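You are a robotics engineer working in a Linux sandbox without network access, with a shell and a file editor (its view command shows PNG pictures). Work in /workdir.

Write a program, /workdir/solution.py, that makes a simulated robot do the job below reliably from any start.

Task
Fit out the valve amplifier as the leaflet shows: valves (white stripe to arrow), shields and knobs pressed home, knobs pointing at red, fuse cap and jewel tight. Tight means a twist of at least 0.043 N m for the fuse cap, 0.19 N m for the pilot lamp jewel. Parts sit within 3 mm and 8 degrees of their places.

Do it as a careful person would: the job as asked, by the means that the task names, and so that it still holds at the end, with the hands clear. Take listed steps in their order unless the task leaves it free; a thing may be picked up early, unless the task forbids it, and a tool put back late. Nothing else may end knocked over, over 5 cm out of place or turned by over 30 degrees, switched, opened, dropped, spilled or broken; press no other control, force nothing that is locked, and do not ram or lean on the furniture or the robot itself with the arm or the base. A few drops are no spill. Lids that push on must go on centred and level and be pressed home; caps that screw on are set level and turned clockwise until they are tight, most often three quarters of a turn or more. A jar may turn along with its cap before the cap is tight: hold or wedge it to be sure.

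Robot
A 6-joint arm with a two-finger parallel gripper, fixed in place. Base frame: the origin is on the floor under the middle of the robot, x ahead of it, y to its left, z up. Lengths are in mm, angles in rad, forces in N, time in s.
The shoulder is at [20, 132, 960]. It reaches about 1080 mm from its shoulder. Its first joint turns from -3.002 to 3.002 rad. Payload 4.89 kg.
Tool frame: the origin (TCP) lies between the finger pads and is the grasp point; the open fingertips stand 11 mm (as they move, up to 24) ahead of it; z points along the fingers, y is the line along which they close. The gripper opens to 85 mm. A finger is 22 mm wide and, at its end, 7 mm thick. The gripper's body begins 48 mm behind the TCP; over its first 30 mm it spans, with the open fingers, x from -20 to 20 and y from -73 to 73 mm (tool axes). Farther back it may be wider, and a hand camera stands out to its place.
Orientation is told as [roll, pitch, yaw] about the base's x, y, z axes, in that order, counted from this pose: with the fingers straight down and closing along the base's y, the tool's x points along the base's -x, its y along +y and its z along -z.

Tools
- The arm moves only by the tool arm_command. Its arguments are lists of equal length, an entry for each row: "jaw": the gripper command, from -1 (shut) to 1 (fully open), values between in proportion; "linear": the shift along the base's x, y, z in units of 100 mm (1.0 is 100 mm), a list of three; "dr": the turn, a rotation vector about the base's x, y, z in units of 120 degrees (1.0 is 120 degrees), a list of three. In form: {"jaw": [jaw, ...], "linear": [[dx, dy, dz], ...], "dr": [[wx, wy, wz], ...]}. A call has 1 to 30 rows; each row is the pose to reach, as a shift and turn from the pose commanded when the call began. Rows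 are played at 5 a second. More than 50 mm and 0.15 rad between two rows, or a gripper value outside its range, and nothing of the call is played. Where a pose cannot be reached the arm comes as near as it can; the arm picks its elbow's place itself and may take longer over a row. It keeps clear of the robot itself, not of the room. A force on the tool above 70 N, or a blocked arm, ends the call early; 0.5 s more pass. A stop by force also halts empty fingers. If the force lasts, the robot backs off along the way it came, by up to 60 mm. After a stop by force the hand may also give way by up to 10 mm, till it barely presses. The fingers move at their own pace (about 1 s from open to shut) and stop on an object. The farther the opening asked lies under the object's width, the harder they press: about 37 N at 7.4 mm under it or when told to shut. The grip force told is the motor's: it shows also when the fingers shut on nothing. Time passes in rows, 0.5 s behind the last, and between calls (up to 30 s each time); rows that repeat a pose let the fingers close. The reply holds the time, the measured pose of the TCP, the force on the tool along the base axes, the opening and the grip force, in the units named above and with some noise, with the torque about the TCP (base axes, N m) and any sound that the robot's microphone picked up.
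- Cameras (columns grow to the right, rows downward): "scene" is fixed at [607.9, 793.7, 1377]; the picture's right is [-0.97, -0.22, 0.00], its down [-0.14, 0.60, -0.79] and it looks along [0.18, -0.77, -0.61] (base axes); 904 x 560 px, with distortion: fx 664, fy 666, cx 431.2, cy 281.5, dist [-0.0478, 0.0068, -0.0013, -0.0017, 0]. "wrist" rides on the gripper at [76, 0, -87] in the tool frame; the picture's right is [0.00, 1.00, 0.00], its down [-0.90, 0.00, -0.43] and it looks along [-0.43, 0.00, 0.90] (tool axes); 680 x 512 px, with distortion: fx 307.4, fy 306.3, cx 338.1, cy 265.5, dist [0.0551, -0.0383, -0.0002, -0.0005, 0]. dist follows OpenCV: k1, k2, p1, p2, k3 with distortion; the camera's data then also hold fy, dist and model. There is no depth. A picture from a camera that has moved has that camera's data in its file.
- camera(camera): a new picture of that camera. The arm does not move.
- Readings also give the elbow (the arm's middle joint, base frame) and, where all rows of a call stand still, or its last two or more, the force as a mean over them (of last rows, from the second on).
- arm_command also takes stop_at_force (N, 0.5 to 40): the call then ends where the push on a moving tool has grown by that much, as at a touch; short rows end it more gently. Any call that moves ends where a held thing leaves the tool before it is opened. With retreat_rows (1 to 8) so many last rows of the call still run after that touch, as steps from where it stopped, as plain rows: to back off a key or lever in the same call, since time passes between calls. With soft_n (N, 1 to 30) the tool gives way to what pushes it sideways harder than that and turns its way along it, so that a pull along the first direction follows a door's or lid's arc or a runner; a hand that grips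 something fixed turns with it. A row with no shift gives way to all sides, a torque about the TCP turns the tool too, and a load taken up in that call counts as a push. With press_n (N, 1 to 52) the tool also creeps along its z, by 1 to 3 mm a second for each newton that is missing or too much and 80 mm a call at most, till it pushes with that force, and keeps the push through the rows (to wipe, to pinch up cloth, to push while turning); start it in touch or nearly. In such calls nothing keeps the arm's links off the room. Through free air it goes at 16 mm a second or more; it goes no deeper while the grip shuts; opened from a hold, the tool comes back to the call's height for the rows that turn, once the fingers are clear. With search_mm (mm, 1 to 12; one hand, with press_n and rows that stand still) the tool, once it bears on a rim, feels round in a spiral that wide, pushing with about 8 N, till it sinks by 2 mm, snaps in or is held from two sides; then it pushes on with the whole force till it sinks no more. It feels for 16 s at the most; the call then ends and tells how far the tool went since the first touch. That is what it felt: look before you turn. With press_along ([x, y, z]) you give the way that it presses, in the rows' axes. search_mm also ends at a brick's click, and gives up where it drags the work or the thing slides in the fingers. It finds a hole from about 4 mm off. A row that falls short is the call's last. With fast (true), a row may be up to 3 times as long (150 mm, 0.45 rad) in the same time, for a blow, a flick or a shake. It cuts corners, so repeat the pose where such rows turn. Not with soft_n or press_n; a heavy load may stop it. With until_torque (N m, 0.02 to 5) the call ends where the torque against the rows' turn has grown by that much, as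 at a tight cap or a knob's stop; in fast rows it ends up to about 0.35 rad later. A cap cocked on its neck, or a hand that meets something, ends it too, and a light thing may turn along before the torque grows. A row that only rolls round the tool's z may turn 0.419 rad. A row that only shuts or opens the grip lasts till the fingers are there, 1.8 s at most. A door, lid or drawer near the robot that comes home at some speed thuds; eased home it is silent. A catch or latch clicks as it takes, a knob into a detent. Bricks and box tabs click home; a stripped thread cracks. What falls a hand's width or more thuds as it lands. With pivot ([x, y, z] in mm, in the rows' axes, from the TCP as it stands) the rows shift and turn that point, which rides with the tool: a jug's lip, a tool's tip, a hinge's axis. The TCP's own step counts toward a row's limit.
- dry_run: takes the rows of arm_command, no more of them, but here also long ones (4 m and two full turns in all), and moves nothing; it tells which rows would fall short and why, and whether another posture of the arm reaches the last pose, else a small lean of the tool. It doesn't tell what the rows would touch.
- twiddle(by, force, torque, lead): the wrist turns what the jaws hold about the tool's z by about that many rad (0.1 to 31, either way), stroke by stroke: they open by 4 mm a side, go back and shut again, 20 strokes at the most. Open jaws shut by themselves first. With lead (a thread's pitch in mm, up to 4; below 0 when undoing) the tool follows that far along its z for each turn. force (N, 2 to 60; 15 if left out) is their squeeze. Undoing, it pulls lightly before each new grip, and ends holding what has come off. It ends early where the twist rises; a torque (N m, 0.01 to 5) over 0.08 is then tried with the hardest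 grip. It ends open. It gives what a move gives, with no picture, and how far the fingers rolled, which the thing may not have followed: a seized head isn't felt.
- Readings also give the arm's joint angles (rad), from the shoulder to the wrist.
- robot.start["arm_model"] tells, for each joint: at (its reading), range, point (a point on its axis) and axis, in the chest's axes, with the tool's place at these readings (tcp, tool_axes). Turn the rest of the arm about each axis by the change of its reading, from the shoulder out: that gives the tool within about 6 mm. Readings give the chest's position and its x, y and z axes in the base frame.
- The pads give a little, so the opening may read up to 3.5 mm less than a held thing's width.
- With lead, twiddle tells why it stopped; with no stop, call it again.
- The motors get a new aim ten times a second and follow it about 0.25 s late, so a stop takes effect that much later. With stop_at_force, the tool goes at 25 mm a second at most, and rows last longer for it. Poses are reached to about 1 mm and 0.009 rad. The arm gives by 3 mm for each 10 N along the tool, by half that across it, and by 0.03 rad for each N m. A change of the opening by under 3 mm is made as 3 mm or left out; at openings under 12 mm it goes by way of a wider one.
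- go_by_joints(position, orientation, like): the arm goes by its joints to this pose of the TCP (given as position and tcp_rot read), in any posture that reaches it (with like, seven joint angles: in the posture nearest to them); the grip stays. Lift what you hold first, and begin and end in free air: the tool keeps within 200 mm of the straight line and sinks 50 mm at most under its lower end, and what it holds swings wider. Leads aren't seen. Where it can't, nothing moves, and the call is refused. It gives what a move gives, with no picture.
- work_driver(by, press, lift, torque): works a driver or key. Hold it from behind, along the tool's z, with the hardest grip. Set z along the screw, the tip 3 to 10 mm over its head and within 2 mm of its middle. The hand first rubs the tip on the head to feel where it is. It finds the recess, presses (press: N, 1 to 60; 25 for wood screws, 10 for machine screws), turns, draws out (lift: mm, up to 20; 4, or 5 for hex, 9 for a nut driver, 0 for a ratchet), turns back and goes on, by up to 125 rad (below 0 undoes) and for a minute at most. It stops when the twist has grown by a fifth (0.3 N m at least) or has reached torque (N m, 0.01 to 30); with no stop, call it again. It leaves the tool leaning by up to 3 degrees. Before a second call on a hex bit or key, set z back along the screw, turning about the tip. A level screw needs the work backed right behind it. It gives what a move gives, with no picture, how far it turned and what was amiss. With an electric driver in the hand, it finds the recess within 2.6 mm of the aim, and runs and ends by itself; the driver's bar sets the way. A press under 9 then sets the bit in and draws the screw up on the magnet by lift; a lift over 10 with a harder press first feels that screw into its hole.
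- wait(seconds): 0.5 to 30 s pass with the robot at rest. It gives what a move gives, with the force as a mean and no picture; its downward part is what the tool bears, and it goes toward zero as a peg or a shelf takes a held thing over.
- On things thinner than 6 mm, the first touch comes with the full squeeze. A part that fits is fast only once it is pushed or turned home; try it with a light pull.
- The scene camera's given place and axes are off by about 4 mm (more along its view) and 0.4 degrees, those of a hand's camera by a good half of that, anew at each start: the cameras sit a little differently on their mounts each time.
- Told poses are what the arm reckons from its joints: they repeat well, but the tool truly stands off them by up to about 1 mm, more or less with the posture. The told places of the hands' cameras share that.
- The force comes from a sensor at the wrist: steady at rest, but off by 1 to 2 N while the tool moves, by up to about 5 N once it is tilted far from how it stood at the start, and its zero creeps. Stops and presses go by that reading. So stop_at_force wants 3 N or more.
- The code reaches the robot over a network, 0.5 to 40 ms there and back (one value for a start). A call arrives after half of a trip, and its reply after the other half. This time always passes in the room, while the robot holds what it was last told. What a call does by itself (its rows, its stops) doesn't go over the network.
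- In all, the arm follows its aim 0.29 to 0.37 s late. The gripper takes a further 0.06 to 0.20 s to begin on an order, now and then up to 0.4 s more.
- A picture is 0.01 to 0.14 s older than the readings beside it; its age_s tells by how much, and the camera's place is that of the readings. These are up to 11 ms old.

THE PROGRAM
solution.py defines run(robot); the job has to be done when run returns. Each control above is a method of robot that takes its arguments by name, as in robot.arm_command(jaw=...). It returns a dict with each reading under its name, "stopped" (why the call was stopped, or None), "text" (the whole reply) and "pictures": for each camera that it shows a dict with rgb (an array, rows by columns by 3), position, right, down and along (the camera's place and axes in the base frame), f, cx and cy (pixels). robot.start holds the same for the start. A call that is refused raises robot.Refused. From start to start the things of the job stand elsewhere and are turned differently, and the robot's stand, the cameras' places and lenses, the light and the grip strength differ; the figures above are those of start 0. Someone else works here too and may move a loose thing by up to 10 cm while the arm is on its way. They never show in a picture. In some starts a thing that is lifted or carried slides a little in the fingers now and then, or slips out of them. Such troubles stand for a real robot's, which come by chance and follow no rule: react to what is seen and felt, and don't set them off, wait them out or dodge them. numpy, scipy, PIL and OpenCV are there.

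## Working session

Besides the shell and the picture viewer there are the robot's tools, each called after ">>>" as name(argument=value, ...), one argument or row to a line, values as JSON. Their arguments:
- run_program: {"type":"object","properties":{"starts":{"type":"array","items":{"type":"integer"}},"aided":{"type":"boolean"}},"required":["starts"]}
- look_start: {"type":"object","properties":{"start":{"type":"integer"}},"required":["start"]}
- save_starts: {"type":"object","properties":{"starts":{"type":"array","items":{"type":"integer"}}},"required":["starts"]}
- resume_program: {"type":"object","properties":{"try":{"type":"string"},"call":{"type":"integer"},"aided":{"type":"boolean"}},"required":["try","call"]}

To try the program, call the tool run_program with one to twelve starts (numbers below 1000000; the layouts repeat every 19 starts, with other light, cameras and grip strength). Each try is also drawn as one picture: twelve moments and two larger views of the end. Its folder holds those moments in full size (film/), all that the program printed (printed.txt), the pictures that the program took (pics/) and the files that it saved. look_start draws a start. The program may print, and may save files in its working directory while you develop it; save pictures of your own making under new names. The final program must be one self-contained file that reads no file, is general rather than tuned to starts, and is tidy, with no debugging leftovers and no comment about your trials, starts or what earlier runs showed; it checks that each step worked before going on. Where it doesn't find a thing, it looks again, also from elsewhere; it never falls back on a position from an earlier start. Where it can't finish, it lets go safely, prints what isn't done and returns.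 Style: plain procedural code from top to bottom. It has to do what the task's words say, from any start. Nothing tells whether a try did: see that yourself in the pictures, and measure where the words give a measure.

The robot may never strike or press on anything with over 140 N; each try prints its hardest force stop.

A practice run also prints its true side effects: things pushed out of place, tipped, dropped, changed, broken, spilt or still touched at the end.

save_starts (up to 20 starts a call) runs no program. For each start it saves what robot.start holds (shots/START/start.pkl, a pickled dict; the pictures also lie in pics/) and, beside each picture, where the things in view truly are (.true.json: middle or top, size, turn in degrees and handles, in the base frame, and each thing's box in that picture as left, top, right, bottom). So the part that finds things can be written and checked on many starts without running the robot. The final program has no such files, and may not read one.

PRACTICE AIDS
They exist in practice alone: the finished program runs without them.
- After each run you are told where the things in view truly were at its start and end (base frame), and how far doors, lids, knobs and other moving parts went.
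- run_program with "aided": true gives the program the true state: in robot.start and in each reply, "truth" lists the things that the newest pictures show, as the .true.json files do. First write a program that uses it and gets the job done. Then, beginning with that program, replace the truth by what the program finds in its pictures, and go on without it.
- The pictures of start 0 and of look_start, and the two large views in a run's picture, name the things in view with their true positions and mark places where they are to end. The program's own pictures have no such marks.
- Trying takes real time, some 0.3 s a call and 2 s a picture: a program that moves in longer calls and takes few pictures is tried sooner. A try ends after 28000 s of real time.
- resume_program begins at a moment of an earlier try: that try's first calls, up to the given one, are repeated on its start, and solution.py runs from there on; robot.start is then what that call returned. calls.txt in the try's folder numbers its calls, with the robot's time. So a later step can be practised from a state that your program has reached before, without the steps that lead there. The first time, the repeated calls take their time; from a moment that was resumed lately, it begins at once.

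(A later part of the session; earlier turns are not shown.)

>>> run_program(
  starts=[100,101,102,103,104,105,106,107,108,109],
)

```text
start 100: the program ran to its end; ended at 1080 s after 483 calls; force stops 0; side effects: none; picture: runs/024_start100/film.png
truly, at the start (base frame, mm): amplifier chassis middle [843.0, -137.0, 801.0], turned 81.0 degrees; mains fuse middle [600.0, -222.0, 760.0], turned -85.0 degrees; preamp valve middle [662.0, 30.0, 781.0], turned -65.0 degrees; preamp valve middle [662.0, -150.0, 781.0], turned -125.0 degrees; valve shield middle [676.0, -270.0, 773.0], turned -61.0 degrees; valve shield middle [685.0, -379.0, 773.0], turned 81.0 degrees; power valve middle [823.0, 145.0, 755.0], turned -173.0 degrees; power valve middle [662.0, -90.0, 790.0], turned -50.0 degrees; rectifier valve middle [662.0, -30.0, 797.0], turned -115.0 degrees; fuse cap middle [617.0, -288.0, 748.0], turned -70.0 degrees; pilot lamp jewel middle [592.0, -359.0, 748.0], turned 111.0 degrees; pointer knob middle [688.0, 173.0, 748.0], turned -4.0 degrees; pointer knob middle [593.0, 69.0, 748.0], turned 49.0 degrees; pointer knob middle [589.0, -94.0, 748.0], turned 5.0 degrees; white patch lead middle [655.0, 300.0, 743.0]; yellow patch lead middle [655.0, 400.0, 743.0]
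truly, at the end (base frame, mm): amplifier chassis middle [843.0, -137.0, 801.0], turned 81.0 degrees; preamp valve middle [822.0, -281.0, 821.0], turned 81.0 degrees; preamp valve middle [832.0, -211.0, 821.0], turned 82.0 degrees; valve shield middle [832.0, -211.0, 829.0], turned -116.0 degrees; valve shield middle [821.0, -281.0, 829.0], turned 103.0 degrees; power valve middle [853.0, -78.0, 830.0], turned 83.0 degrees; power valve middle [843.0, -142.0, 830.0], turned 80.0 degrees; rectifier valve middle [864.0, -4.0, 837.0], turned 82.0 degrees; fuse cap middle [923.0, -13.0, 816.0], turned -50.0 degrees; pilot lamp jewel middle [912.0, -82.0, 807.0], turned 149.0 degrees; pointer knob middle [898.0, -156.0, 807.0], turned 83.0 degrees; pointer knob middle [879.0, -284.0, 807.0], turned 82.0 degrees; pointer knob middle [889.0, -220.0, 807.0], turned 83.0 degrees; valve block middle [662.0, -30.0, 750.0], turned -90.0 degrees; fuse block middle [600.0, -222.0, 748.0], turned -85.0 degrees

start 101: the program ran to its end; ended at 1081 s after 494 calls; force stops 0; side effects: none; picture: runs/024_start101/film.png
truly, at the start (base frame, mm): amplifier chassis middle [927.0, 247.0, 801.0], turned -88.0 degrees; mains fuse middle [624.0, 211.0, 760.0], turned -88.0 degrees; preamp valve middle [712.0, 380.0, 781.0], turned -65.0 degrees; preamp valve middle [712.0, 200.0, 781.0], turned -125.0 degrees; valve shield middle [661.0, 84.0, 773.0], turned 115.0 degrees; valve shield middle [735.0, 99.0, 773.0], turned -177.0 degrees; power valve middle [783.0, 304.0, 755.0], turned -151.0 degrees; power valve middle [712.0, 260.0, 790.0], turned -50.0 degrees; rectifier valve middle [712.0, 320.0, 797.0], turned -115.0 degrees; fuse cap middle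 [618.0, 21.0, 748.0], turned -16.0 degrees; pilot lamp jewel middle [684.0, 139.0, 748.0], turned -113.0 degrees; pointer knob middle [783.0, 542.0, 748.0], turned 44.0 degrees; pointer knob middle [652.0, 468.0, 748.0], turned 21.0 degrees; pointer knob middle [639.0, 392.0, 748.0], turned -36.0 degrees
truly, at the end (base frame, mm): amplifier chassis middle [926.0, 247.0, 801.0], turned -88.0 degrees; preamp valve middle [923.0, 392.0, 821.0], turned -88.0 degrees; preamp valve middle [925.0, 322.0, 821.0], turned -88.0 degrees; valve shield middle [924.0, 322.0, 829.0], turned 156.0 degrees; valve shield middle [922.0, 392.0, 829.0], turned -146.0 degrees; power valve middle [929.0, 187.0, 830.0], turned -90.0 degrees; power valve middle [927.0, 252.0, 830.0], turned -87.0 degrees; rectifier valve middle [931.0, 112.0, 837.0], turned -88.0 degrees; fuse cap middle [870.0, 111.0, 816.0], turned -13.0 degrees; pilot lamp jewel middle [868.0, 181.0, 807.0], turned -162.0 degrees; pointer knob middle [867.0, 321.0, 807.0], turned -89.0 degrees; pointer knob middle [869.0, 256.0, 807.0], turned -89.0 degrees; pointer knob middle [865.0, 386.0, 807.0], turned -89.0 degrees; fuse block middle [624.0, 211.0, 748.0], turned -88.0 degrees; valve block middle [712.0, 320.0, 750.0], turned -90.0 degrees

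start 102: the program ran to its end; ended at 1298 s after 596 calls; force stops 0; side effects: none; picture: runs/024_start102/film.png
truly, at the start (base frame, mm): amplifier chassis middle [918.0, 264.0, 801.0], turned 95.0 degrees; mains fuse middle [696.0, 181.0, 760.0], turned -83.0 degrees; preamp valve middle [762.0, 330.0, 781.0], turned -65.0 degrees; preamp valve middle [762.0, 150.0, 781.0], turned -125.0 degrees; valve shield middle [759.0, 50.0, 773.0], turned 117.0 degrees; valve shield middle [915.0, -33.0, 773.0], turned 89.0 degrees; power valve middle [669.0, 475.0, 755.0], turned 5.0 degrees; power valve middle [762.0, 210.0, 790.0], turned -50.0 degrees; rectifier valve middle [762.0, 270.0, 797.0], turned -115.0 degrees; fuse cap middle [710.0, 119.0, 748.0], turned -86.0 degrees; pilot lamp jewel middle [706.0, -37.0, 748.0], turned 55.0 degrees; pointer knob middle [767.0, 465.0, 748.0], turned 132.0 degrees; pointer knob middle [674.0, 376.0, 748.0], turned -147.0 degrees; pointer knob middle [678.0, 323.0, 748.0], turned -2.0 degrees; fuse block middle [696.0, 181.0, 748.0], turned -83.0 degrees
truly, at the end (base frame, mm): amplifier chassis middle [886.0, 259.0, 801.0], turned 94.0 degrees; preamp valve middle [891.0, 184.0, 821.0], turned 94.0 degrees; preamp valve middle [895.0, 114.0, 821.0], turned 96.0 degrees; valve shield middle [890.0, 184.0, 829.0], turned 46.0 degrees; valve shield middle [895.0, 114.0, 829.0], turned 86.0 degrees; power valve middle [883.0, 319.0, 830.0], turned 95.0 degrees; power valve middle [887.0, 254.0, 830.0], turned 94.0 degrees; rectifier valve middle [881.0, 394.0, 838.0], turned 95.0 degrees; fuse cap middle [937.0, 397.0, 816.0], turned -69.0 degrees; pilot lamp jewel middle [942.0, 327.0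, 806.0], turned 88.0 degrees; pointer knob middle [944.0, 252.0, 807.0], turned 95.0 degrees; pointer knob middle [951.0, 122.0, 807.0], turned 92.0 degrees; pointer knob middle [947.0, 187.0, 807.0], turned 94.0 degrees; fuse block middle [696.0, 181.0, 748.0], turned -83.0 degrees; valve block middle [758.0, 270.0, 750.0], turned -89.0 degrees; white patch lead middle [755.0, 600.0, 743.0]

start 103: the program ran to its end; ended at 1111 s after 501 calls; force stops 0; side effects: none; picture: runs/024_start103/film.png
truly, at the start (base frame, mm): amplifier chassis middle [692.0, -544.0, 801.0], turned -144.0 degrees; mains fuse middle [491.0, -353.0, 760.0], turned -139.0 degrees; preamp valve middle [631.0, -305.0, 781.0], turned -110.0 degrees; preamp valve middle [441.0, -536.0, 774.0], turned -8.0 degrees; valve shield middle [397.0, -465.0, 773.0], turned -129.0 degrees; valve shield middle [334.0, -582.0, 773.0], turned 68.0 degrees; power valve middle [716.0, -174.0, 755.0], turned 60.0 degrees; power valve middle [546.0, -390.0, 790.0], turned -95.0 degrees; rectifier valve middle [588.0, -348.0, 797.0], turned -160.0 degrees; fuse cap middle [435.0, -386.0, 748.0], turned 72.0 degrees; pilot lamp jewel middle [365.0, -427.0, 748.0], turned 134.0 degrees; pointer knob middle [637.0, -205.0, 748.0], turned -121.0 degrees; pointer knob middle [567.0, -233.0, 748.0], turned 66.0 degrees; pointer knob middle [518.0, -278.0, 748.0], turned -67.0 degrees; fuse block middle [491.0, -353.0, 748.0], turned -139.0 degrees; valve block middle [588.0, -348.0, 750.0], turned -135.0 degrees
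truly, at the end (base frame, mm): amplifier chassis middle [692.0, -544.0, 801.0], turned -144.0 degrees; preamp valve middle [752.0, -500.0, 821.0], turned -143.0 degrees; valve shield middle [752.0, -500.0, 829.0], turned -31.0 degrees; valve shield middle [809.0, -458.0, 829.0], turned 139.0 degrees; power valve middle [643.0, -580.0, 830.0], turned -144.0 degrees; power valve middle [696.0, -541.0, 830.0], turned -143.0 degrees; rectifier valve middle [583.0, -624.0, 837.0], turned -143.0 degrees; fuse cap middle [547.0, -575.0, 816.0], turned 108.0 degrees; pilot lamp jewel middle [604.0, -534.0, 807.0], turned 156.0 degrees; pointer knob middle [771.0, -415.0, 807.0], turned -143.0 degrees; pointer knob middle [666.0, -492.0, 807.0], turned -143.0 degrees; pointer knob middle [718.0, -453.0, 807.0], turned -145.0 degrees; valve block middle [588.0, -348.0, 750.0], turned -135.0 degrees; fuse block middle [491.0, -353.0, 748.0], turned -139.0 degrees; white patch lead middle [817.0, -109.0, 743.0]; white patch plug middle [884.0, -210.0, 747.0], turned -135.0 degrees

start 104: the program ran to its end; ended at 1188 s after 526 calls; force stops 0; side effects: none; picture: runs/024_start104/film.png
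truly, at the start (base frame, mm): amplifier chassis middle [897.0, 35.0, 801.0], turned 81.0 degrees; mains fuse middle [620.0, 49.0, 760.0], turned -93.0 degrees; preamp valve middle [717.0, 195.0, 781.0], turned -70.0 degrees; preamp valve middle [702.0, 16.0, 781.0], turned -130.0 degrees; valve shield middle [661.0, -116.0, 773.0], turned -114.0 degrees; valve shield middle [680.0, -188.0, 773.0], turned -52.0 degrees; power valve middle [778.0, 304.0, 755.0], turned -30.0 degrees; power valve middle [707.0, 75.0, 790.0], turned -55.0 degrees; rectifier valve middle [712.0, 135.0, 797.0], turned -120.0 degrees; fuse cap middle [610.0, -34.0, 748.0], turned 85.0 degrees; pilot lamp jewel middle [725.0, -130.0, 748.0], turned -78.0 degrees; pointer knob middle [735.0, 381.0, 748.0], turned -93.0 degrees; pointer knob middle [621.0, 196.0, 748.0], turned 107.0 degrees; pointer knob middle [638.0, 128.0, 748.0], turned -101.0 degrees; fuse block middle [620.0, 49.0, 748.0], turned -93.0 degrees; valve block middle [712.0, 135.0, 750.0], turned -95.0 degrees
truly, at the end (base frame, mm): amplifier chassis middle [897.0, 35.0, 801.0], turned 81.0 degrees; valve shield middle [886.0, -39.0, 829.0], turned 179.0 degrees; valve shield middle [875.0, -108.0, 829.0], turned -47.0 degrees; power valve middle [906.0, 94.0, 830.0], turned 81.0 degrees; power valve middle [896.0, 30.0, 830.0], turned 82.0 degrees; rectifier valve middle [918.0, 168.0, 837.0], turned 83.0 degrees; fuse cap middle [977.0, 159.0, 816.0], turned 82.0 degrees; pilot lamp jewel middle [967.0, 90.0, 806.0], turned -65.0 degrees; pointer knob middle [943.0, -48.0, 807.0], turned 81.0 degrees; pointer knob middle [933.0, -112.0, 807.0], turned 80.0 degrees; pointer knob middle [952.0, 16.0, 807.0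], turned 84.0 degrees; fuse block middle [620.0, 49.0, 748.0], turned -93.0 degrees; valve block middle [712.0, 135.0, 750.0], turned -95.0 degrees

start 105: the program ran to its end; ended at 1466 s after 646 calls; force stops 0; side effects: none; picture: runs/024_start105/film.png
truly, at the start (base frame, mm): amplifier chassis middle [985.0, 148.0, 801.0], turned 90.0 degrees; mains fuse middle [697.0, 188.0, 760.0], turned -97.0 degrees; preamp valve middle [889.0, 373.0, 774.0], turned -157.0 degrees; preamp valve middle [762.0, 150.0, 781.0], turned -125.0 degrees; valve shield middle [766.0, 70.0, 773.0], turned -96.0 degrees; valve shield middle [832.0, -32.0, 773.0], turned -128.0 degrees; power valve middle [752.0, 459.0, 755.0], turned 54.0 degrees; power valve middle [762.0, 210.0, 790.0], turned -50.0 degrees; rectifier valve middle [847.0, 269.0, 758.0], turned 59.0 degrees; fuse cap middle [834.0, 29.0, 748.0], turned -52.0 degrees; pilot lamp jewel middle [754.0, 12.0, 748.0], turned -108.0 degrees; pointer knob middle [784.0, 534.0, 748.0], turned -170.0 degrees; pointer knob middle [689.0, 330.0, 748.0], turned -158.0 degrees; pointer knob middle [688.0, 266.0, 748.0], turned -32.0 degrees
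truly, at the end (base frame, mm): amplifier chassis middle [968.0, 144.0, 801.0], turned 89.0 degrees; preamp valve middle [967.0, 69.0, 821.0], turned 91.0 degrees; valve shield middle [967.0, 69.0, 829.0], turned -171.0 degrees; valve shield middle [966.0, -1.0, 829.0], turned -130.0 degrees; power valve middle [969.0, 204.0, 830.0], turned 94.0 degrees; power valve middle [968.0, 139.0, 830.0], turned 91.0 degrees; rectifier valve middle [970.0, 279.0, 837.0], turned 89.0 degrees; fuse cap middle [1030.0, 278.0, 816.0], turned -10.0 degrees; pilot lamp jewel middle [1029.0, 208.0, 807.0], turned -85.0 degrees; pointer knob middle [1023.0, 3.0, 807.0], turned 87.0 degrees; pointer knob middle [1025.0, 133.0, 807.0], turned 90.0 degrees; fuse block middle [697.0, 188.0, 748.0], turned -97.0 degrees; valve block middle [762.0, 270.0, 750.0], turned -90.0 degrees

start 106: the program ran to its end; ended at 1518 s after 673 calls; force stops 0; side effects: none; picture: runs/024_start106/film.png
truly, at the start (base frame, mm): amplifier chassis middle [931.0, 341.0, 801.0], turned 87.0 degrees; mains fuse middle [642.0, 195.0, 760.0], turned -97.0 degrees; preamp valve middle [771.0, 236.0, 774.0], turned -6.0 degrees; preamp valve middle [739.0, 71.0, 755.0], turned 178.0 degrees; valve shield middle [818.0, 108.0, 773.0], turned 62.0 degrees; valve shield middle [805.0, 8.0, 773.0], turned -162.0 degrees; power valve middle [620.0, 386.0, 755.0], turned 88.0 degrees; power valve middle [712.0, 210.0, 790.0], turned -50.0 degrees; rectifier valve middle [712.0, 270.0, 797.0], turned -115.0 degrees; fuse cap middle [720.0, -14.0, 748.0], turned -128.0 degrees; pilot lamp jewel middle [671.0, -8.0, 748.0], turned -83.0 degrees; pointer knob middle [783.0,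 376.0, 748.0], turned 104.0 degrees; pointer knob middle [645.0, 443.0, 748.0], turned 56.0 degrees; pointer knob middle [627.0, 307.0, 748.0], turned -32.0 degrees; fuse block middle [642.0, 195.0, 748.0], turned -97.0 degrees; valve block middle [712.0, 270.0, 750.0], turned -90.0 degrees
truly, at the end (base frame, mm): amplifier chassis middle [912.0, 340.0, 801.0], turned 87.0 degrees; preamp valve middle [905.0, 195.0, 821.0], turned 88.0 degrees; preamp valve middle [909.0, 265.0, 821.0], turned 87.0 degrees; valve shield middle [908.0, 265.0, 829.0], turned 104.0 degrees; valve shield middle [905.0, 195.0, 829.0], turned -144.0 degrees; power valve middle [912.0, 335.0, 830.0], turned 89.0 degrees; power valve middle [915.0, 400.0, 830.0], turned 90.0 degrees; rectifier valve middle [920.0, 475.0, 838.0], turned 87.0 degrees; fuse cap middle [979.0, 472.0, 816.0], turned -113.0 degrees; pilot lamp jewel middle [975.0, 402.0, 806.0], turned -81.0 degrees; pointer knob middle [962.0, 197.0, 807.0], turned 85.0 degrees; pointer knob middle [965.0, 262.0, 807.0], turned 87.0 degrees; pointer knob middle [969.0, 327.0, 807.0], turned 87.0 degrees; valve block middle [690.0, 272.0, 750.0], turned -94.0 degrees; fuse block middle [640.0, 195.0, 748.0], turned -95.0 degrees; white patch lead middle [705.0, 600.0, 743.0]

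start 107: the program ran to its end; ended at 1275 s after 562 calls; force stops 0; side effects: none; picture: runs/024_start107/film.png
truly, at the start (base frame, mm): amplifier chassis middle [794.0, 271.0, 801.0], turned 87.0 degrees; mains fuse middle [522.0, 211.0, 760.0], turned -90.0 degrees; preamp valve middle [615.0, 406.0, 781.0], turned -67.0 degrees; preamp valve middle [663.0, 203.0, 765.0], turned -99.0 degrees; valve shield middle [658.0, 19.0, 773.0], turned -91.0 degrees; valve shield middle [547.0, -9.0, 773.0], turned -167.0 degrees; power valve middle [619.0, 554.0, 755.0], turned 171.0 degrees; power valve middle [611.0, 286.0, 790.0], turned -52.0 degrees; rectifier valve middle [671.0, 343.0, 782.0], turned -26.0 degrees; fuse cap middle [528.0, 152.0, 748.0], turned -58.0 degrees; pilot lamp jewel middle [583.0, 119.0, 748.0], turned 158.0 degrees; pointer knob middle [560.0, 539.0, 748.0], turned -44.0 degrees; pointer knob middle [531.0, 390.0, 748.0], turned -118.0 degrees; pointer knob middle [547.0, 297.0, 748.0], turned -32.0 degrees; fuse block middle [522.0, 211.0, 748.0], turned -90.0 degrees
truly, at the end (base frame, mm): amplifier chassis middle [794.0, 271.0, 801.0], turned 87.0 degrees; preamp valve middle [787.0, 126.0, 821.0], turned 86.0 degrees; preamp valve middle [791.0, 196.0, 821.0], turned 87.0 degrees; valve shield middle [790.0, 196.0, 829.0], turned -10.0 degrees; valve shield middle [787.0, 126.0, 829.0], turned -142.0 degrees; power valve middle [797.0, 331.0, 830.0], turned 90.0 degrees; power valve middle [794.0, 266.0, 830.0], turned 88.0 degrees; rectifier valve middle [800.0, 406.0, 837.0], turned 87.0 degrees; fuse cap middle [860.0, 403.0, 816.0], turned -111.0 degrees; pilot lamp jewel middle [857.0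, 333.0, 806.0], turned 155.0 degrees; pointer knob middle [850.0, 258.0, 807.0], turned 89.0 degrees; pointer knob middle [844.0, 128.0, 807.0], turned 87.0 degrees; pointer knob middle [847.0, 193.0, 807.0], turned 88.0 degrees; fuse block middle [522.0, 211.0, 748.0], turned -90.0 degrees; valve block middle [613.0, 346.0, 750.0], turned -92.0 degrees

start 108: the program ran to its end; ended at 1019 s after 468 calls; force stops 0; side effects: none; picture: runs/024_start108/film.png
truly, at the start (base frame, mm): amplifier chassis middle [923.0, 206.0, 801.0], turned -95.0 degrees; mains fuse middle [693.0, 239.0, 760.0], turned -93.0 degrees; preamp valve middle [762.0, 380.0, 781.0], turned -65.0 degrees; preamp valve middle [762.0, 200.0, 781.0], turned -125.0 degrees; valve shield middle [736.0, 99.0, 773.0], turned -10.0 degrees; valve shield middle [839.0, -124.0, 773.0], turned 92.0 degrees; power valve middle [863.0, 502.0, 755.0], turned 162.0 degrees; power valve middle [762.0, 260.0, 790.0], turned -50.0 degrees; rectifier valve middle [762.0, 320.0, 797.0], turned -115.0 degrees; fuse cap middle [705.0, 148.0, 748.0], turned -100.0 degrees; pilot lamp jewel middle [772.0, -4.0, 748.0], turned -49.0 degrees; pointer knob middle [766.0, 546.0, 748.0], turned -3.0 degrees; pointer knob middle [690.0, 444.0, 748.0], turned 26.0 degrees; pointer knob middle [671.0, 339.0, 748.0], turned -30.0 degrees; fuse block middle [693.0, 239.0, 748.0], turned -93.0 degrees; valve block middle [762.0, 320.0, 750.0], turned -90.0 degrees
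truly, at the end (base frame, mm): amplifier chassis middle [923.0, 206.0, 801.0], turned -95.0 degrees; valve shield middle [930.0, 280.0, 829.0], turned 45.0 degrees; valve shield middle [936.0, 350.0, 829.0], turned 139.0 degrees; power valve middle [918.0, 146.0, 830.0], turned -94.0 degrees; power valve middle [924.0, 211.0, 830.0], turned -94.0 degrees; rectifier valve middle [911.0, 71.0, 837.0], turned -95.0 degrees; fuse cap middle [851.0, 77.0, 816.0], turned -105.0 degrees; pilot lamp jewel middle [858.0, 146.0, 806.0], turned -45.0 degrees; pointer knob middle [873.0, 285.0, 807.0], turned -98.0 degrees; pointer knob middle [867.0, 221.0, 807.0], turned -96.0 degrees; pointer knob middle [879.0, 350.0, 807.0], turned -95.0 degrees; fuse block middle [693.0, 239.0, 748.0], turned -93.0 degrees; valve block middle [762.0, 320.0, 750.0], turned -90.0 degrees

start 109: the program ran to its end; ended at 1243 s after 568 calls; force stops 0; side effects: none; picture: runs/024_start109/film.png
truly, at the start (base frame, mm): amplifier chassis middle [878.0, 291.0, 801.0], turned 94.0 degrees; mains fuse middle [570.0, 263.0, 760.0], turned -92.0 degrees; preamp valve middle [688.0, 379.0, 781.0], turned -76.0 degrees; preamp valve middle [654.0, 202.0, 781.0], turned -136.0 degrees; valve shield middle [738.0, 46.0, 773.0], turned -54.0 degrees; valve shield middle [658.0, 12.0, 773.0], turned -84.0 degrees; power valve middle [764.0, 546.0, 755.0], turned -127.0 degrees; power valve middle [665.0, 261.0, 790.0], turned -61.0 degrees; rectifier valve middle [677.0, 320.0, 797.0], turned -126.0 degrees; fuse cap middle [575.0, 179.0, 748.0], turned -68.0 degrees; pilot lamp jewel middle [572.0, 105.0, 748.0], turned -68.0 degrees; pointer knob middle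 [650.0, 553.0, 748.0], turned -109.0 degrees; pointer knob middle [574.0, 464.0, 748.0], turned 151.0 degrees; pointer knob middle [582.0, 359.0, 748.0], turned 141.0 degrees
truly, at the end (base frame, mm): amplifier chassis middle [864.0, 288.0, 801.0], turned 93.0 degrees; valve shield middle [869.0, 213.0, 829.0], turned 40.0 degrees; valve shield middle [873.0, 143.0, 829.0], turned -79.0 degrees; power valve middle [861.0, 348.0, 830.0], turned 94.0 degrees; power valve middle [865.0, 283.0, 830.0], turned 94.0 degrees; rectifier valve middle [857.0, 423.0, 837.0], turned 94.0 degrees; fuse cap middle [916.0, 426.0, 816.0], turned -76.0 degrees; pilot lamp jewel middle [920.0, 356.0, 807.0], turned -48.0 degrees; pointer knob middle [922.0, 281.0, 807.0], turned 93.0 degrees; pointer knob middle [926.0, 217.0, 807.0], turned 93.0 degrees; pointer knob middle [930.0, 152.0, 807.0], turned 94.0 degrees; fuse block middle [570.0, 263.0, 748.0], turned -92.0 degrees; valve block middle [677.0, 320.0, 750.0], turned -101.0 degrees
```

```bash
cd /workdir && cp solution.py v/solution_024.py && cp -r src v/src_024 && for d in runs/024_start*; do echo "== $d: $(cat $d/printed.txt | head -5)"; done; ls runs/024_start105; grep -c . runs/024_start105/calls.txt; grep -il "thud" runs/024_start*/*.txt
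```

```text
== runs/024_start100: 
== runs/024_start101: 
== runs/024_start102: 
== runs/024_start103: 
== runs/024_start104: 
== runs/024_start105: 
== runs/024_start106: 
== runs/024_start107: 
== runs/024_start108: 
== runs/024_start109: 
calls.txt
film
film.png
pics
printed.txt
solution.py
646
```

View /workdir/runs/024_start105/film.png

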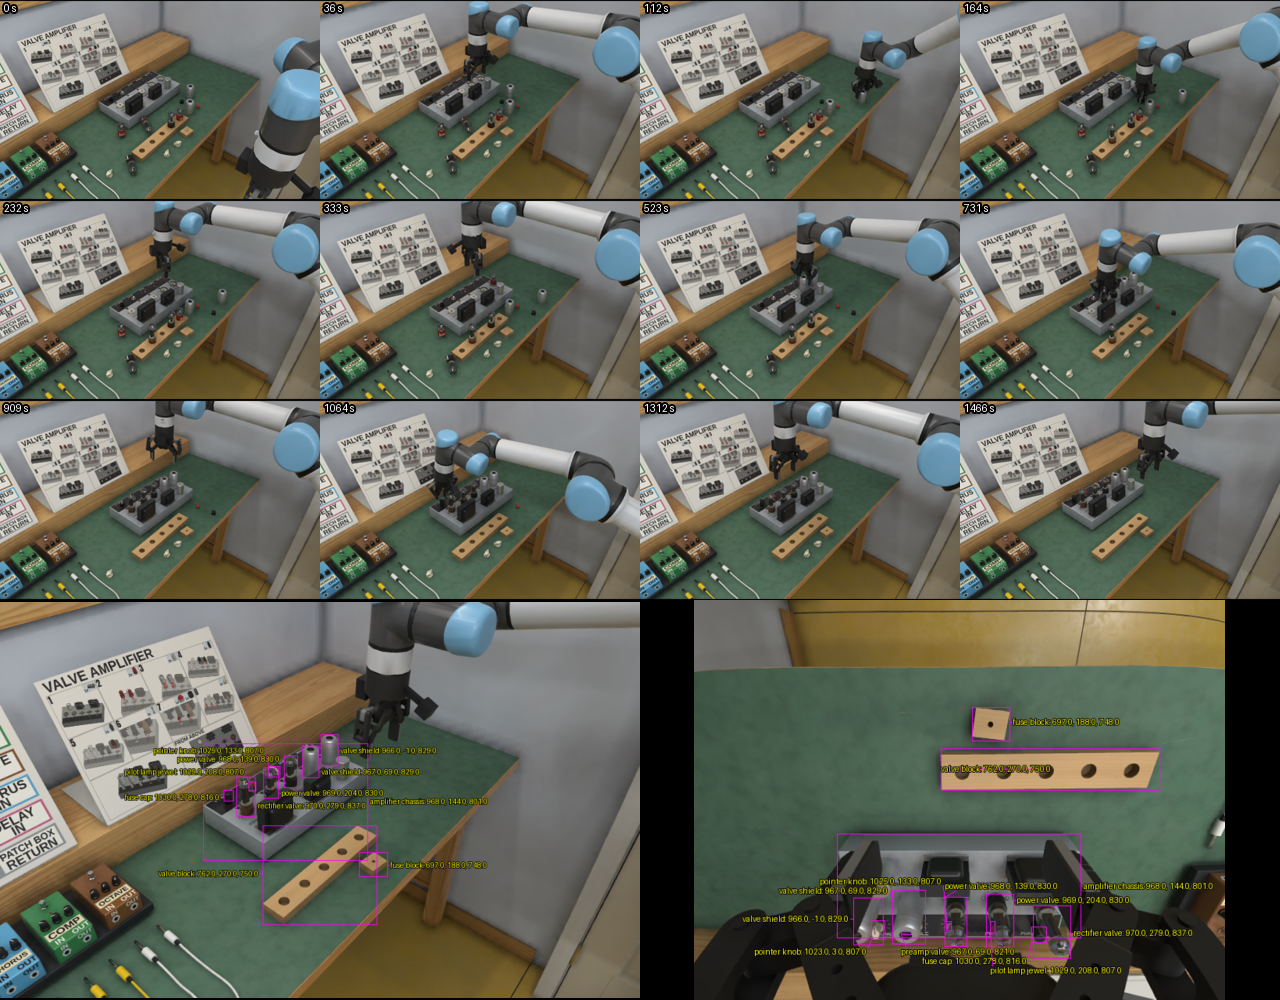

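```bash
cd /workdir && ls runs/024_start105/pics | tail -24; tail -30 runs/024_start105/calls.txt | cut -c1-200
```

```text
636_wrist.json
636_wrist.png
639_wrist.json
639_wrist.png
642_wrist.json
642_wrist.png
644_wrist.json
644_wrist.png
651_wrist.json
651_wrist.png
664_wrist.json
664_wrist.png
668_wrist.json
668_wrist.png
670_wrist.json
670_wrist.png
673_wrist.json
673_wrist.png
676_wrist.json
676_wrist.png
679_wrist.json
679_wrist.png
686_wrist.json
686_wrist.png
617 1396.4 s arm_command
618 1397.5 s arm_command
619 1397.5 s camera
620 1403.2 s arm_command
621 1405.0 s arm_command
622 1405.1 s camera
623 1406.2 s arm_command
624 1408.6 s arm_command
625 1409.9 s arm_command
626 1411.3 s arm_command
627 1416.3 s arm_command
628 1419.4 s arm_command
629 1419.4 s camera
630 1420.6 s arm_command
631 1422.7 s arm_command
632 1425.0 s arm_command
633 1426.6 s arm_command
634 1428.1 s arm_command
635 1431.5 s arm_command
636 1433.4 s arm_command
637 1434.7 s arm_command
638 1435.7 s arm_command
639 1440.2 s arm_command
640 1442.7 s arm_command
641 1447.5 s arm_command
642 1452.4 s arm_command
643 1457.2 s arm_command
644 1460.5 s arm_command
645 1461.9 s arm_command
646 1465.9 s arm_command
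```

View /workdir/runs/024_start105/pics/673_wrist.png

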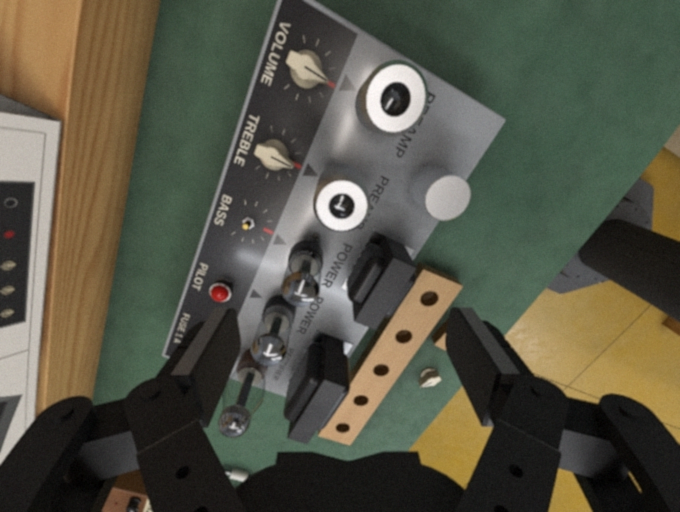

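```bash
cd /workdir && cat dev/build.sh dev/drop.py dev/spy.py dev/lib.py dev/f.sh dev/sh.py dev/ed.py; ls dev runs | tr '\n' ' '; df -h . | tail -1
```

```text
cd /workdir
if [ "$1" = final ]; then cat src/[a-y]_*.py > solution.py; else cat src/[a-y]_*.py dev/truthlib.py dev/spy.py $1 > solution.py; fi
python -m py_compile solution.py; rm -rf __pycache__; wc -l solution.py

# ---- dev: let parts fall on purpose
CHANCE={'preamp valve':.25,'power valve':.8,'rectifier valve':.6,'shield':.4,'fuse':.5,'fuse cap':.7,'jewel':.7,'knob':.4}
DROP=Record(rng=None,seen=set(),now=False)
_carry=carry
def carry(job,goal):
    if DROP.rng is None: DROP.rng=np.random.default_rng(int(abs(job.robot.start['pictures']['scene']['f'])*100))
    if who(1)=='fit' and len(job.fitted) not in DROP.seen:
        DROP.seen.add(len(job.fitted)); DROP.now=DROP.rng.random()<CHANCE[job.held.kind]
    return _carry(job,goal)
_play2=play
def wrapper(job,poses,widths=None,**o):
    if not DROP.now: return _play2(job,poses,widths,**o)
    DROP.now=False; over=np.array([floor_under(job,(p@inverse(job.held.grasp))[:3,3])==DECK for p in poses]); w=np.where(over,.7/max(over.sum(),1),.3/max((~over).sum(),1))
    k=max(DROP.rng.choice(len(poses),p=w/w.sum())-1,0); poses=poses[:k+4]; kind=job.held.kind
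    _play2(job,poses,[0]*k+[span(job.held)+14]*(len(poses)-k)); _play2(job,[job.aim],[span(job.held)+14]); _play2(job,line(job.aim,within_reach(raised(job.aim,25)))); _play2(job,[job.aim],[0])
    log('NOTE DROP',kind,job.reply['t']); SPY.notes.append('DROP'); return False
play=wrapper


# ======== dev logging only
import pickle, time, inspect, traceback
np.set_printoptions(suppress=True,precision=1,linewidth=250)
LOG=open('log.txt','w'); SPY=Record(n=0,step=-1,since=0,truth=[],off=np.zeros(3),notes=[])
def log(*a): print(*a,file=LOG,flush=True)
def note(*a): log('NOTE',*a); SPY.notes.append(' '.join(map(str,a)))
def who(k=2): return '<'.join([f.function for f in inspect.stack(0)[2:8] if f.function not in ('wrapper','<listcomp>')][:k])
def brief(t): return f"{t['name']} {t['centre']} y{t['yaw']} t{t.get('tilt')}"
def versus(kind,P):
    c=placed(P,(0,2.7*(kind=='knob'),(KINDS[kind].outline[-1][0]-PINS*(kind in VALVES))/2)) if kind in KINDS else P[:3,3]-(0,0,9)
    T=[t for t in SPY.truth if TRUE_KIND.get(t['name'],t['name'])==kind]
    if not T: return None
    t=min(T,key=lambda t:length(c-t['centre']))
    return np.r_[t['centre']+SPY.off-c,np.degrees(wrapped(np.radians(t['yaw'])-heading(P[:,0])))*(kind in KEYED and P[2,2]>.99),t.get('tilt',0)-np.degrees(np.arccos(min(P[2,2],1)))]
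def take_picture(job, camera="wrist"):
    r=job.robot.camera(camera=camera); tag='watch' if 'watch' in who(2) else {'look_from':'survey','still_there':'close','fit':'held','look_at':'at'}.get(who(1),camera)
    pic=dict(r['pictures'][camera]); pic['tool']=measured(job); pic['truth']=r.get('truth'); pic['opening']=job.reply['opening']
    pic['held']=(job.held.kind,job.held.grasp) if job.held else None; pic['mount']=job.mount; pic['known']=known_things(job); pic['fitted']=list(job.fitted); pic['bench']=job.bench; pic['wall']=job.wall
    pic['rgb']=cv2.imencode('.png',pic['rgb'])[1]
    pickle.dump(pic,open(f's{SPY.n:03d}{tag}.pkl','wb')); log('PIC',SPY.n,tag); SPY.n+=1
    SPY.truth=(SPY.truth if tag in ('survey','watch') else [])+(r.get('truth') or [])
    if job.held:
        e=versus(job.held.kind,measured(job)@inverse(job.held.grasp)); log('INHAND',e)
        if e is not None and (length(e[:3])>3 or abs(e[3])>4 or abs(e[4])>3): note('inhand',job.held.kind,e,job.reply['t'])
    return view_of(job,r['pictures'][camera],camera)
_play=play
def play(job,poses,widths=None,**o):
    ok=_play(job,poses,widths,**o); r=job.reply
    skip=('t:','position','tcp_rot','force:','torque:','opening','gripper_force','joint','elbow','chest','mean force','stops so far','hardest press')
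    e=difference(poses[-1],measured(job)); txt=' | '.join(l[:110] for l in r['text'].split('\n') if not l.startswith(skip))
    log(r['t'],who(),len(poses),{k:v for k,v in o.items() if k!='press_along'} or '',r['position'],'e',np.round(e[:3],1).tolist(),round(float(length(e[3:])),3),'F',r['force'],'Tz',r['torque'][2],'op',r['opening'],txt)
    if (not ok and not o) or any(w in txt for w in ('thud','crack','left the tool')): note(r['t'],who(),txt[:120])
    if len(job.fitted)!=SPY.step: SPY.step,SPY.since=len(job.fitted),r['t']
    if r['t']-SPY.since>900: raise RuntimeError('stuck')
    return ok
def spy(name,show):
    f=globals()[name]
    def wrapper(*a,**k):
        t0=time.process_time()
        if name in ('survey','watch_deck'): SPY.truth=[]
        if name=='carry_out': log('=====',*a[1:])
        r=f(*a,**k); log('>>',name,'%.1fs'%(time.process_time()-t0),show(r,*a)); return r
    globals()[name]=wrapper
def tell(th): return f"{th.kind} {th.pose[:3,3]} t{np.degrees(np.arccos(min(th.pose[2,2],1))):.0f} err {versus(th.kind,th.pose)}"
def show_survey(r,job):
    T=[t for t in SPY.truth if t['name']=='amplifier chassis']
    if T: SPY.off=job.chassis[:3,3]-true_pose(T[-1])[:3,3]
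    miss=[k for k in PIECES if missing(job,k)]
    if job.surveys or miss: note('survey',*miss)
    for th in job.blocks+job.loose:
        e=versus(th.kind,th.pose)
        if e is not None and (length(e[:3])>5 or abs(e[4])>6): note('misplaced',tell(th))
    return f"{r} {job.chassis[:3,3]} off {SPY.off} mount {job.mount*[1,1,1,1e3,1e3,1e3]} clutter {len(job.clutter)}"+''.join(f"\n    {tell(th)} {getattr(th,'trust',0):.2f}" for th in job.blocks+job.loose)
spy('survey',show_survey)
spy('locate_chassis',lambda r,*a:r)
spy('look_closely',lambda r,job,p:(r or note('gone',p.kind,versus(p.kind,p.pose),job.reply['t']),tell(p)))
spy('find_stripe',lambda r,job,p:(r or note('nostripe',job.reply['t']),tell(p)))
spy('pull_needed',lambda r,job:r and note('pull',r))
spy('set_aside',lambda r,job,p:note('aside'+'?'*job.in_doubt))
spy('fit',lambda r,job,p,plan:(r or note('FAIL',p.kind[:6],int(job.reply['t'])),'cost %.1f tilt %.0f'%(plan.cost,np.degrees(np.arccos(-plan.grasp[2,2])))))
spy('carry_out',lambda r,*a:r)
_run=run
def run(robot):
    try: _run(robot)
    except Exception: traceback.print_exc(file=LOG); print(traceback.format_exc()[-160:])
    print('; '.join(SPY.notes)[:1500],'| cpu %.0f'%time.process_time())
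spy('still_there',lambda r,job,p:(r or note('notthere',p.kind,versus(p.kind,p.pose),job.reply['t']),))
spy('fallen_on_deck',lambda r,job,V,k:(r and note('deck',versus(r.kind,r.pose),'%.2f'%(r.evidence/r.area)),r and tell(r)))
spy('relocate',lambda r,job,p,pl:(r,len(pl),r or p.floor<DECK or note('NOGRASP')))
spy('watch_deck',lambda r,job:'')
spy('coax',lambda r,job,p:note('coax',p[0].frees,p[0].by[:2,3]))
import glob,json,pickle,sys,time
sys.path.insert(0,'/workdir/dev')
from mont import mont
for _f in sorted(glob.glob('/workdir/src/[a-y]_*.py'))+['/workdir/dev/truthlib.py']: exec(compile(open(_f).read(),_f,'exec'))
np.set_printoptions(suppress=True,precision=2,linewidth=200)
def shot_truth(s):
    T=json.load(open(f'/workdir/shots/{s%19}/pics/000_scene.true.json')); return T['things'] if isinstance(T,dict) else T
def L(f): return pickle.load(open(f,'rb'))
def LP(f):
    p=L(f)
    if p['rgb'].ndim<3: p['rgb']=cv2.imdecode(p['rgb'],1)
    return p
def VW(job,f):
    p=LP(f); T=p['tool']
    job.reply=dict(position=T[:3,3],tcp_rot=Rotation.from_matrix((T@FINGERS_DOWN)[:3,:3]).as_euler('xyz'),opening=p['opening'])
    v=view_of(job,p,'scene' if 'scene' in f else 'wrist'); v.truth=p['truth']; v.tool=T; v.held=p['held']; v.file=f
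    return v
RUNS={int(d.split('start')[1]):d for d in sorted(glob.glob('/workdir/runs/009_*')+glob.glob('/workdir/runs/010_*'))}
def overlay(v,kind,P,size=300,gamma=0.75,lines=True):
    pcs=in_painting_order(v,kind,P); a=np.vstack([p for _,p in pcs]); c=(a.min(0)+a.max(0))/2; k=size/(np.ptp(a,axis=0).max()*1.25+6)
    M=np.array([[k,0,size/2-k*c[0]],[0,k,size/2-k*c[1]]])
    im=np.uint8(255*(np.clip(cv2.warpAffine(v.rgb[...,::-1].copy(),M,(size,size),flags=cv2.INTER_CUBIC),0,255)/255)**gamma)
    for m,p in pcs if lines else []: cv2.polylines(im,[cv2.convexHull(np.int32(((p-c)*k+size/2)*16))],True,(0,255,255),1,cv2.LINE_AA,4)
    return im
DBG=[]
def JOB(s):
    job=Record(fitted=[],wall=NO_WALL,upset=set(VALVES),scenery=np.zeros(BENCH_SHEET.shape[:2],bool)); job.chassis,job.mount=L(RUNS[s]+'/cal.pkl'); job.bench=bench_frame(job)
    th=[Record(kind=k,pose=P,floor=f) for k,P,f in L(RUNS[s]+'/found.pkl')]; job.blocks=th[:2]; job.loose=th[2:]
    job.off=job.chassis[:3,3]-true_pose(shot_truth(s)[0])[:3,3]
    return job
import os
def JV(f):
    """job and view as they were when picture f was taken"""
    p=L(f); job=Record(mount=p['mount'],fitted=p['fitted'],bench=p['bench'],pull=0,wall=p.get('wall',NO_WALL),sweeps=0,upset=set(VALVES),clear_deck=None,scenery=np.zeros(BENCH_SHEET.shape[:2],bool),clutter=np.zeros((0,3)),chassis=p['known'][0][1])
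    th=[Record(kind=k,pose=P) for k,P in p['known'][1:len(p['known'])-len(p['fitted'])]]
    job.blocks=[t for t in th if t.kind not in KINDS]; job.loose=[t for t in th if t.kind in KINDS]
    for t in th: t.floor=BENCH if t.kind not in KINDS or not stands(t.pose) else float(floor_under(job,t.pose[:3,3]))
    return job,VW(job,f)
def surveys(d):
    """(job, six views) for each survey of a run"""
    fs=sorted(glob.glob(d+'/s[0-9]*.pkl')); i=0
    while i<len(fs):
        if 'survey' in fs[i]:
            n=11 if 'scene' in fs[i-1] or 'wrist' in fs[i-1] else 9
            if i+n>=len(fs): break
            job,_=JV(fs[i+n]); job.blocks=[]; job.loose=[]; job.mat=np.zeros(BENCH_SHEET.shape[:2],bool)
            yield job,[VW(job,f) for f in fs[i:i+n]]; i+=n
        else: i+=1
f () 
{ 
    sed 's/the force on the tool changed by as much a/FORCE/; s/stopped in row/st/; s/mean force/mF/; s/, /,/g' runs/$1/log.txt | awk -v a=$2 -v b=$3 '{t=$1+0} t>0{on=(t>=a&&t<=b)} on' | grep -v '^>> locate' | cut -c1-${4:-175}
}
from lib import *
# usage: sh.py out cols scale dir n n n ... : whole pictures with the known things outlined
ims=[];lab=[]
for a in sys.argv[3:]:
    if 'start' in a: d='../runs/'+a; continue
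    f=glob.glob(d+'/s%03d*.pkl'%int(a))[0]; job,v=JV(f); im=np.uint8(255*(v.rgb[...,::-1]/255)**.8).copy()
    things=[(p.kind,p.pose) for p in job.loose]+([(v.held[0],v.tool@inverse(v.held[1]))] if v.held else [])
    for k,P in things:
        if (P[:3,3]-v.pose[:3,3])@v.pose[:3,2]>30:
            for m,p in in_painting_order(v,k,P): cv2.polylines(im,[cv2.convexHull(np.int32(p*16))],True,(0,255,255),1,cv2.LINE_AA,4)
    ims.append(im); lab.append(d[-7:]+' '+a)
mont(ims,int(sys.argv[1]),'../v/a.png',float(sys.argv[2]),lab)
import glob
def sub(a,b,f=None):
    fs=[f] if f else [g for g in sorted(glob.glob('/workdir/src/*.py')) if a in open(g).read()]
    assert len(fs)==1,(fs,a)
    s=open(fs[0]).read(); assert a in s,a; open(fs[0],'w').write(s.replace(a,b))
def fn(name,new):
    """replace a whole top-level function"""
    import re
    for g in sorted(glob.glob('/workdir/src/*.py')):
        s=open(g).read(); m=re.search(r'^def %s\(.*?(?=^\S|\Z)'%name,s,re.S|re.M)
        if m: open(g,'w').write(s[:m.start()]+(new.strip('\n')+'\n\n\n' if new else '')+s[m.end():]); return
    raise KeyError(name)
dev: b1.py ba0.py base.py build.sh c4.npy cam.py drop.py e1.py e2.py e3.py e4.py e5.py e6.py e7.py e8.py e9.py ed.py f.sh hand.py lg.sh lib.py log.sh m1.py m2.py mk.py mont.py plan.py sh.py spy.py stub.py t1.py t10.py t11.py t12.py t13.py t14.py t15.py t16.py t17.py t18.py t19.py t2.py t20.py t21.py t22.py t23.py t24.py t25.py t26.py t27.py t28.py t29.py t3.py t30.py t31.py t32.py t33.py t34.py t35.py t36.py t37.py t38.py t39.py t4.py t40.py t41.py t42.py t5.py t6.py t7.py t8.py t9.py t9b.py truthlib.py x.py x1.py x2.py  runs: 002_start4 003_start4 004_start4 005_start4 006_start4 007_start28 007_start9 008_start0 008_start1 008_start2 008_start4 009_start0 010_start1 010_start10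 010_start11 010_start12 010_start14 010_start2 010_start3 010_start6 010_start8 011_start10 011_start11 011_start12 011_start2 011_start3 011_start6 011_start7 012_start10 013_start10 014_start23 014_start24 014_start26 014_start27 014_start30 014_start32 014_start33 014_start34 014_start35 014_start36 014_start37 014_start47 015_start1 015_start23 015_start24 015_start34 016_start23 017_start24 017_start36 018_start36 019_start36 020_start33 020_start38 020_start41 020_start43 020_start45 020_start48 020_start49 020_start50 020_start52 020_start54 020_start55 020_start56 021_start41 022_start57 022_start58 022_start59 022_start61 023_start57 023_start58 023_start61 023_start62 023_start64 023_start68 024_start100 024_start101 024_start102 024_start103 024_start104 024_start105 024_start106 024_start107 024_start108 024_start109 /dev/vda        252G  8.3G   73G  11% /
```

```bash
cd /workdir && cat dev/truthlib.py dev/t18.py dev/t36.py dev/t39.py dev/t41.py dev/plan.py
```

```text
TRUE_KIND={'mains fuse':'fuse','preamp valve':'preamp valve','power valve':'power valve','rectifier valve':'rectifier valve','valve shield':'shield','fuse cap':'fuse cap','pilot lamp jewel':'jewel','pointer knob':'knob'}
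def true_pose(t):
    k=TRUE_KIND.get(t['name']); c=np.array(t['centre'],float); yaw=np.radians(t.get('yaw',0))
    if t['name']=='amplifier chassis': return shift(c[0],c[1],DECK)@turn(0,0,yaw)
    if t['name']=='valve block': return shift(c[0],c[1],BLOCK_TOP)@turn(0,0,yaw)
    if t['name']=='fuse block': return shift(c[0],c[1],BENCH+16)@turn(0,0,yaw)
    if k is None: return None
    top=KINDS[k].outline[-1][0]; mid=(top-PINS*(k in VALVES))/2
    return shift(*c)@turn(0,0,yaw)@turn(np.radians(t.get('tilt',0))*(t.get('tilt',0)>8),0,0)@shift(0,-2.7*(k=='knob'),-mid)
def true_world(job,T):
    job.loose=[]; job.block=job.fuse_block=None; job.clutter=np.zeros((0,3))
    for t in T:
        P=true_pose(t)
        if t['name']=='amplifier chassis': job.chassis=P
        elif t['name']=='valve block': job.block=P
        elif t['name']=='fuse block': job.fuse_block=P
        elif P is not None: job.loose.append(Record(kind=TRUE_KIND[t['name']],pose=P))
    job.loose=[p for p in job.loose if not any(k==p.kind and length(placed(job.chassis,pl)-p.pose[:3,3])<8 for k,pl in job.fitted)]
    if job.block is None:
        V=sorted([p.pose[:3,3] for p in job.loose if p.kind in VALVES and abs(p.pose[2,3]-760)<2 and p.pose[2,2]>.99 and p.kind=='power valve'],key=lambda v:v[1])
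        if V: job.block=shift(V[0][0],V[0][1]+60,BLOCK_TOP)@turn(0,0,-np.pi/2)
from lib import *
def report(tag,job,V):
    T=sum([v.truth or [] for v in V],[]); C=[t for t in T if t['name']=='amplifier chassis']
    off=job.chassis[:3,3]-true_pose(C[-1])[:3,3] if C else 0
    t0=time.time(); out=[]; job.mat=np.zeros(BENCH_SHEET.shape[:2],bool); job.blocks=[]; job.loose=[]; map_mat(job,V); find_things(job,V)
    for th in job.blocks+job.loose:
        if not hasattr(th,'trust'): continue
        kind,P,a=th.kind,th.pose,th.trust; nm=kind[:3]+kind[-1]
        c=placed(P,(0,2.7*(kind=='knob'),(KINDS[kind].outline[-1][0]-PINS*(kind in VALVES))/2)) if kind in KINDS else P[:3,3]
        t=min((t for t in T if TRUE_KIND.get(t['name'],t['name'])==kind),key=lambda t:length(c-t['centre']),default=dict(centre=c,tilt=0,yaw=0)); e=(c-off-t['centre'])[:2]
        if a<.5 or length(e)>2.5 or P[2,2]<.999: out.append(nm+' %.2f'%a+('[%.1f,%.1f]'%tuple(e) if length(e)>2.5 else '')+(' t%d/%d'%(np.degrees(np.arccos(P[2,2])),t['tilt']) if P[2,2]<.999 or t['tilt']>3 else ''))
    print(tag,'%.0fs'%(time.time()-t0),[k for k in PIECES if missing(job,k)],' | '.join(out),flush=True)
if __name__=='__main__':
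  for a in sys.argv[1:]:
    if a=='old':
        for s in RUNS:
            job=JOB(s); report(s,job,[VW(job,f) for f in sorted(glob.glob(RUNS[s]+'/s*survey.pkl'))][:6])
    else:
        for d in sorted(glob.glob('../runs/'+a+'*')):
            for i,(job,V) in zip(range(3),surveys(d)): report(d[8:]+'.%d'%i,job,V[:6])
from t18 import *
d='../runs/016_start23'
fs=[glob.glob(d+'/s%03d*.pkl'%k)[0] for k in range(34,40)]
job,_=JV(fs[0]); job.upset=set(KINDS); V=[VW(job,f) for f in fs]
report('drop',job,V)
print({(t['name'],tuple(t['centre']),t['tilt']) for v in V for t in v.truth if t['name'] in TRUE_KIND})
for p in job.loose: print(p.kind,p.pose[:3,3],np.degrees(tilt_of(p.pose)).round(),getattr(p,'trust',0))
from lib import *
ims=[];lab=[]
for d in sys.argv[1:]:
    d='../runs/'+d; T=open(d+'/log.txt').read().split('\n'); drop=False
    for l in T:
        if l.startswith('NOTE DROP') or 'left the tool' in l and 'carry' in l: drop=l[5:]
        if drop and l.startswith('PIC') and 'watch' in l:
            n=int(l.split()[1])
            for k in (1,):
                job,v=JV(d+'/s%03dwatch.pkl'%(n+k)); ims.append(np.uint8(255*(v.rgb[:400,...,::-1]/255)**.8).copy()); lab.append(d[-2:]+' %d '%n+drop[:25])
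            drop=False
mont(ims,4,'../v/a.png',.62,lab)
print(arm_posture(shift(783,-338.6,920)@FINGERS_DOWN).links[-1],arm_posture(shift(946,-342.8,920)@FINGERS_DOWN).links[-1],arm_posture(shift(811,-322.5,920)@FINGERS_DOWN).links[-1])
from plan import *
import lib
ims=[]
for d,n0,n in (('022_start57',None,92),('022_start61',None,195),('022_start59',None,105)):
    job0=J(d,0); job,_=JV(f'../runs/{d}/s{n:03d}watch.pkl'); job.mat=job0.mat; job.clutter=job0.clutter
    W=sorted(glob.glob(f'../runs/{d}/s*watch.pkl')); i=W.index(f'../runs/{d}/s{n:03d}watch.pkl')
    def ld(fs):
        V=[]
        for f in fs: j,v=JV(f); v.deck=v.matrix@j.chassis[:,[0,1,3]]; V.append(v)
        return V
    job.clear_deck=ld(W[i-4:i]); V=ld(W[i:i+4]); t0=time.time(); p=fallen_on_deck(job,V,'power valve'); print(d,time.time()-t0,(inverse(job.chassis)@p.pose)[:3,2:].T)
    ims+=[overlay(v,p.kind,p.pose,280) for v in V]
    places=resting_places(job,p,True)
    for s in (0,-12,12,-24,-32):
        pl=plan_grasp(job,p,places,False,s)
        if pl: T=inverse(job.chassis)@p.pose@pl.grasp; print(' slide',s,'cost %.1f'%pl.cost,T[:3,3],T[:3,2],T[:3,1],clearance(obstacles(job),p.pose@pl.grasp,43.5))
    for T,S in [(o.tool,o.by) for o in sweeps_for(job,p)[:2]]: print("  opt",placed(inverse(job.chassis)@T,(0,0,24)),job.chassis[:3,:3].T@T[:3,2],job.chassis[:3,:3].T@S[:3,3])
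    continue
    def tr(job,P,*a,**k): job.aim=P; T=inverse(job.chassis)@P; print('   ',placed(T,(0,0,24)),T[:3,2],T[:3,1]); return True
    lib.travel=lib.move=tr; t0=time.time(); print(coax(job,p),time.time()-t0)
mont(ims,4,'../v/a.png')
from lib import *
def draw(job,extra=(),k=1.0):
    im=np.zeros((int(700*k),int(1080*k),3),np.uint8)
    def px(P): q=(placed(inverse(job.bench),P)-BENCH_SHEET[0,0])[...,:2]*k; return np.int32(np.c_[1080*k-q[...,1],700*k-q[...,0]])
    for x,y in px(placed(job.bench,BENCH_SHEET[job.mat])): cv2.circle(im,(x,y),2,(40,70,40),-1)
    O=obstacles(job)
    for (x,y),z in zip(px(O),O[:,2]): cv2.circle(im,(x,y),1,(200,200,200),-1)
    for (x,y),z in zip(px(job.clutter),job.clutter[:,2]): cv2.circle(im,(x,y),1,(255,100,0) if z<760 else (0,200,255) if z<790 else (0,0,255),-1)
    for P in extra: cv2.circle(im,tuple(px(P[None,:3,3])[0]),5,(255,0,255),-1)
    return im
def J(d,n):
    job,V=list(surveys('../runs/'+d))[n]; map_mat(job,V[:6]); find_things(job,V[:6]); map_clutter(job,V[:6]); return job
```

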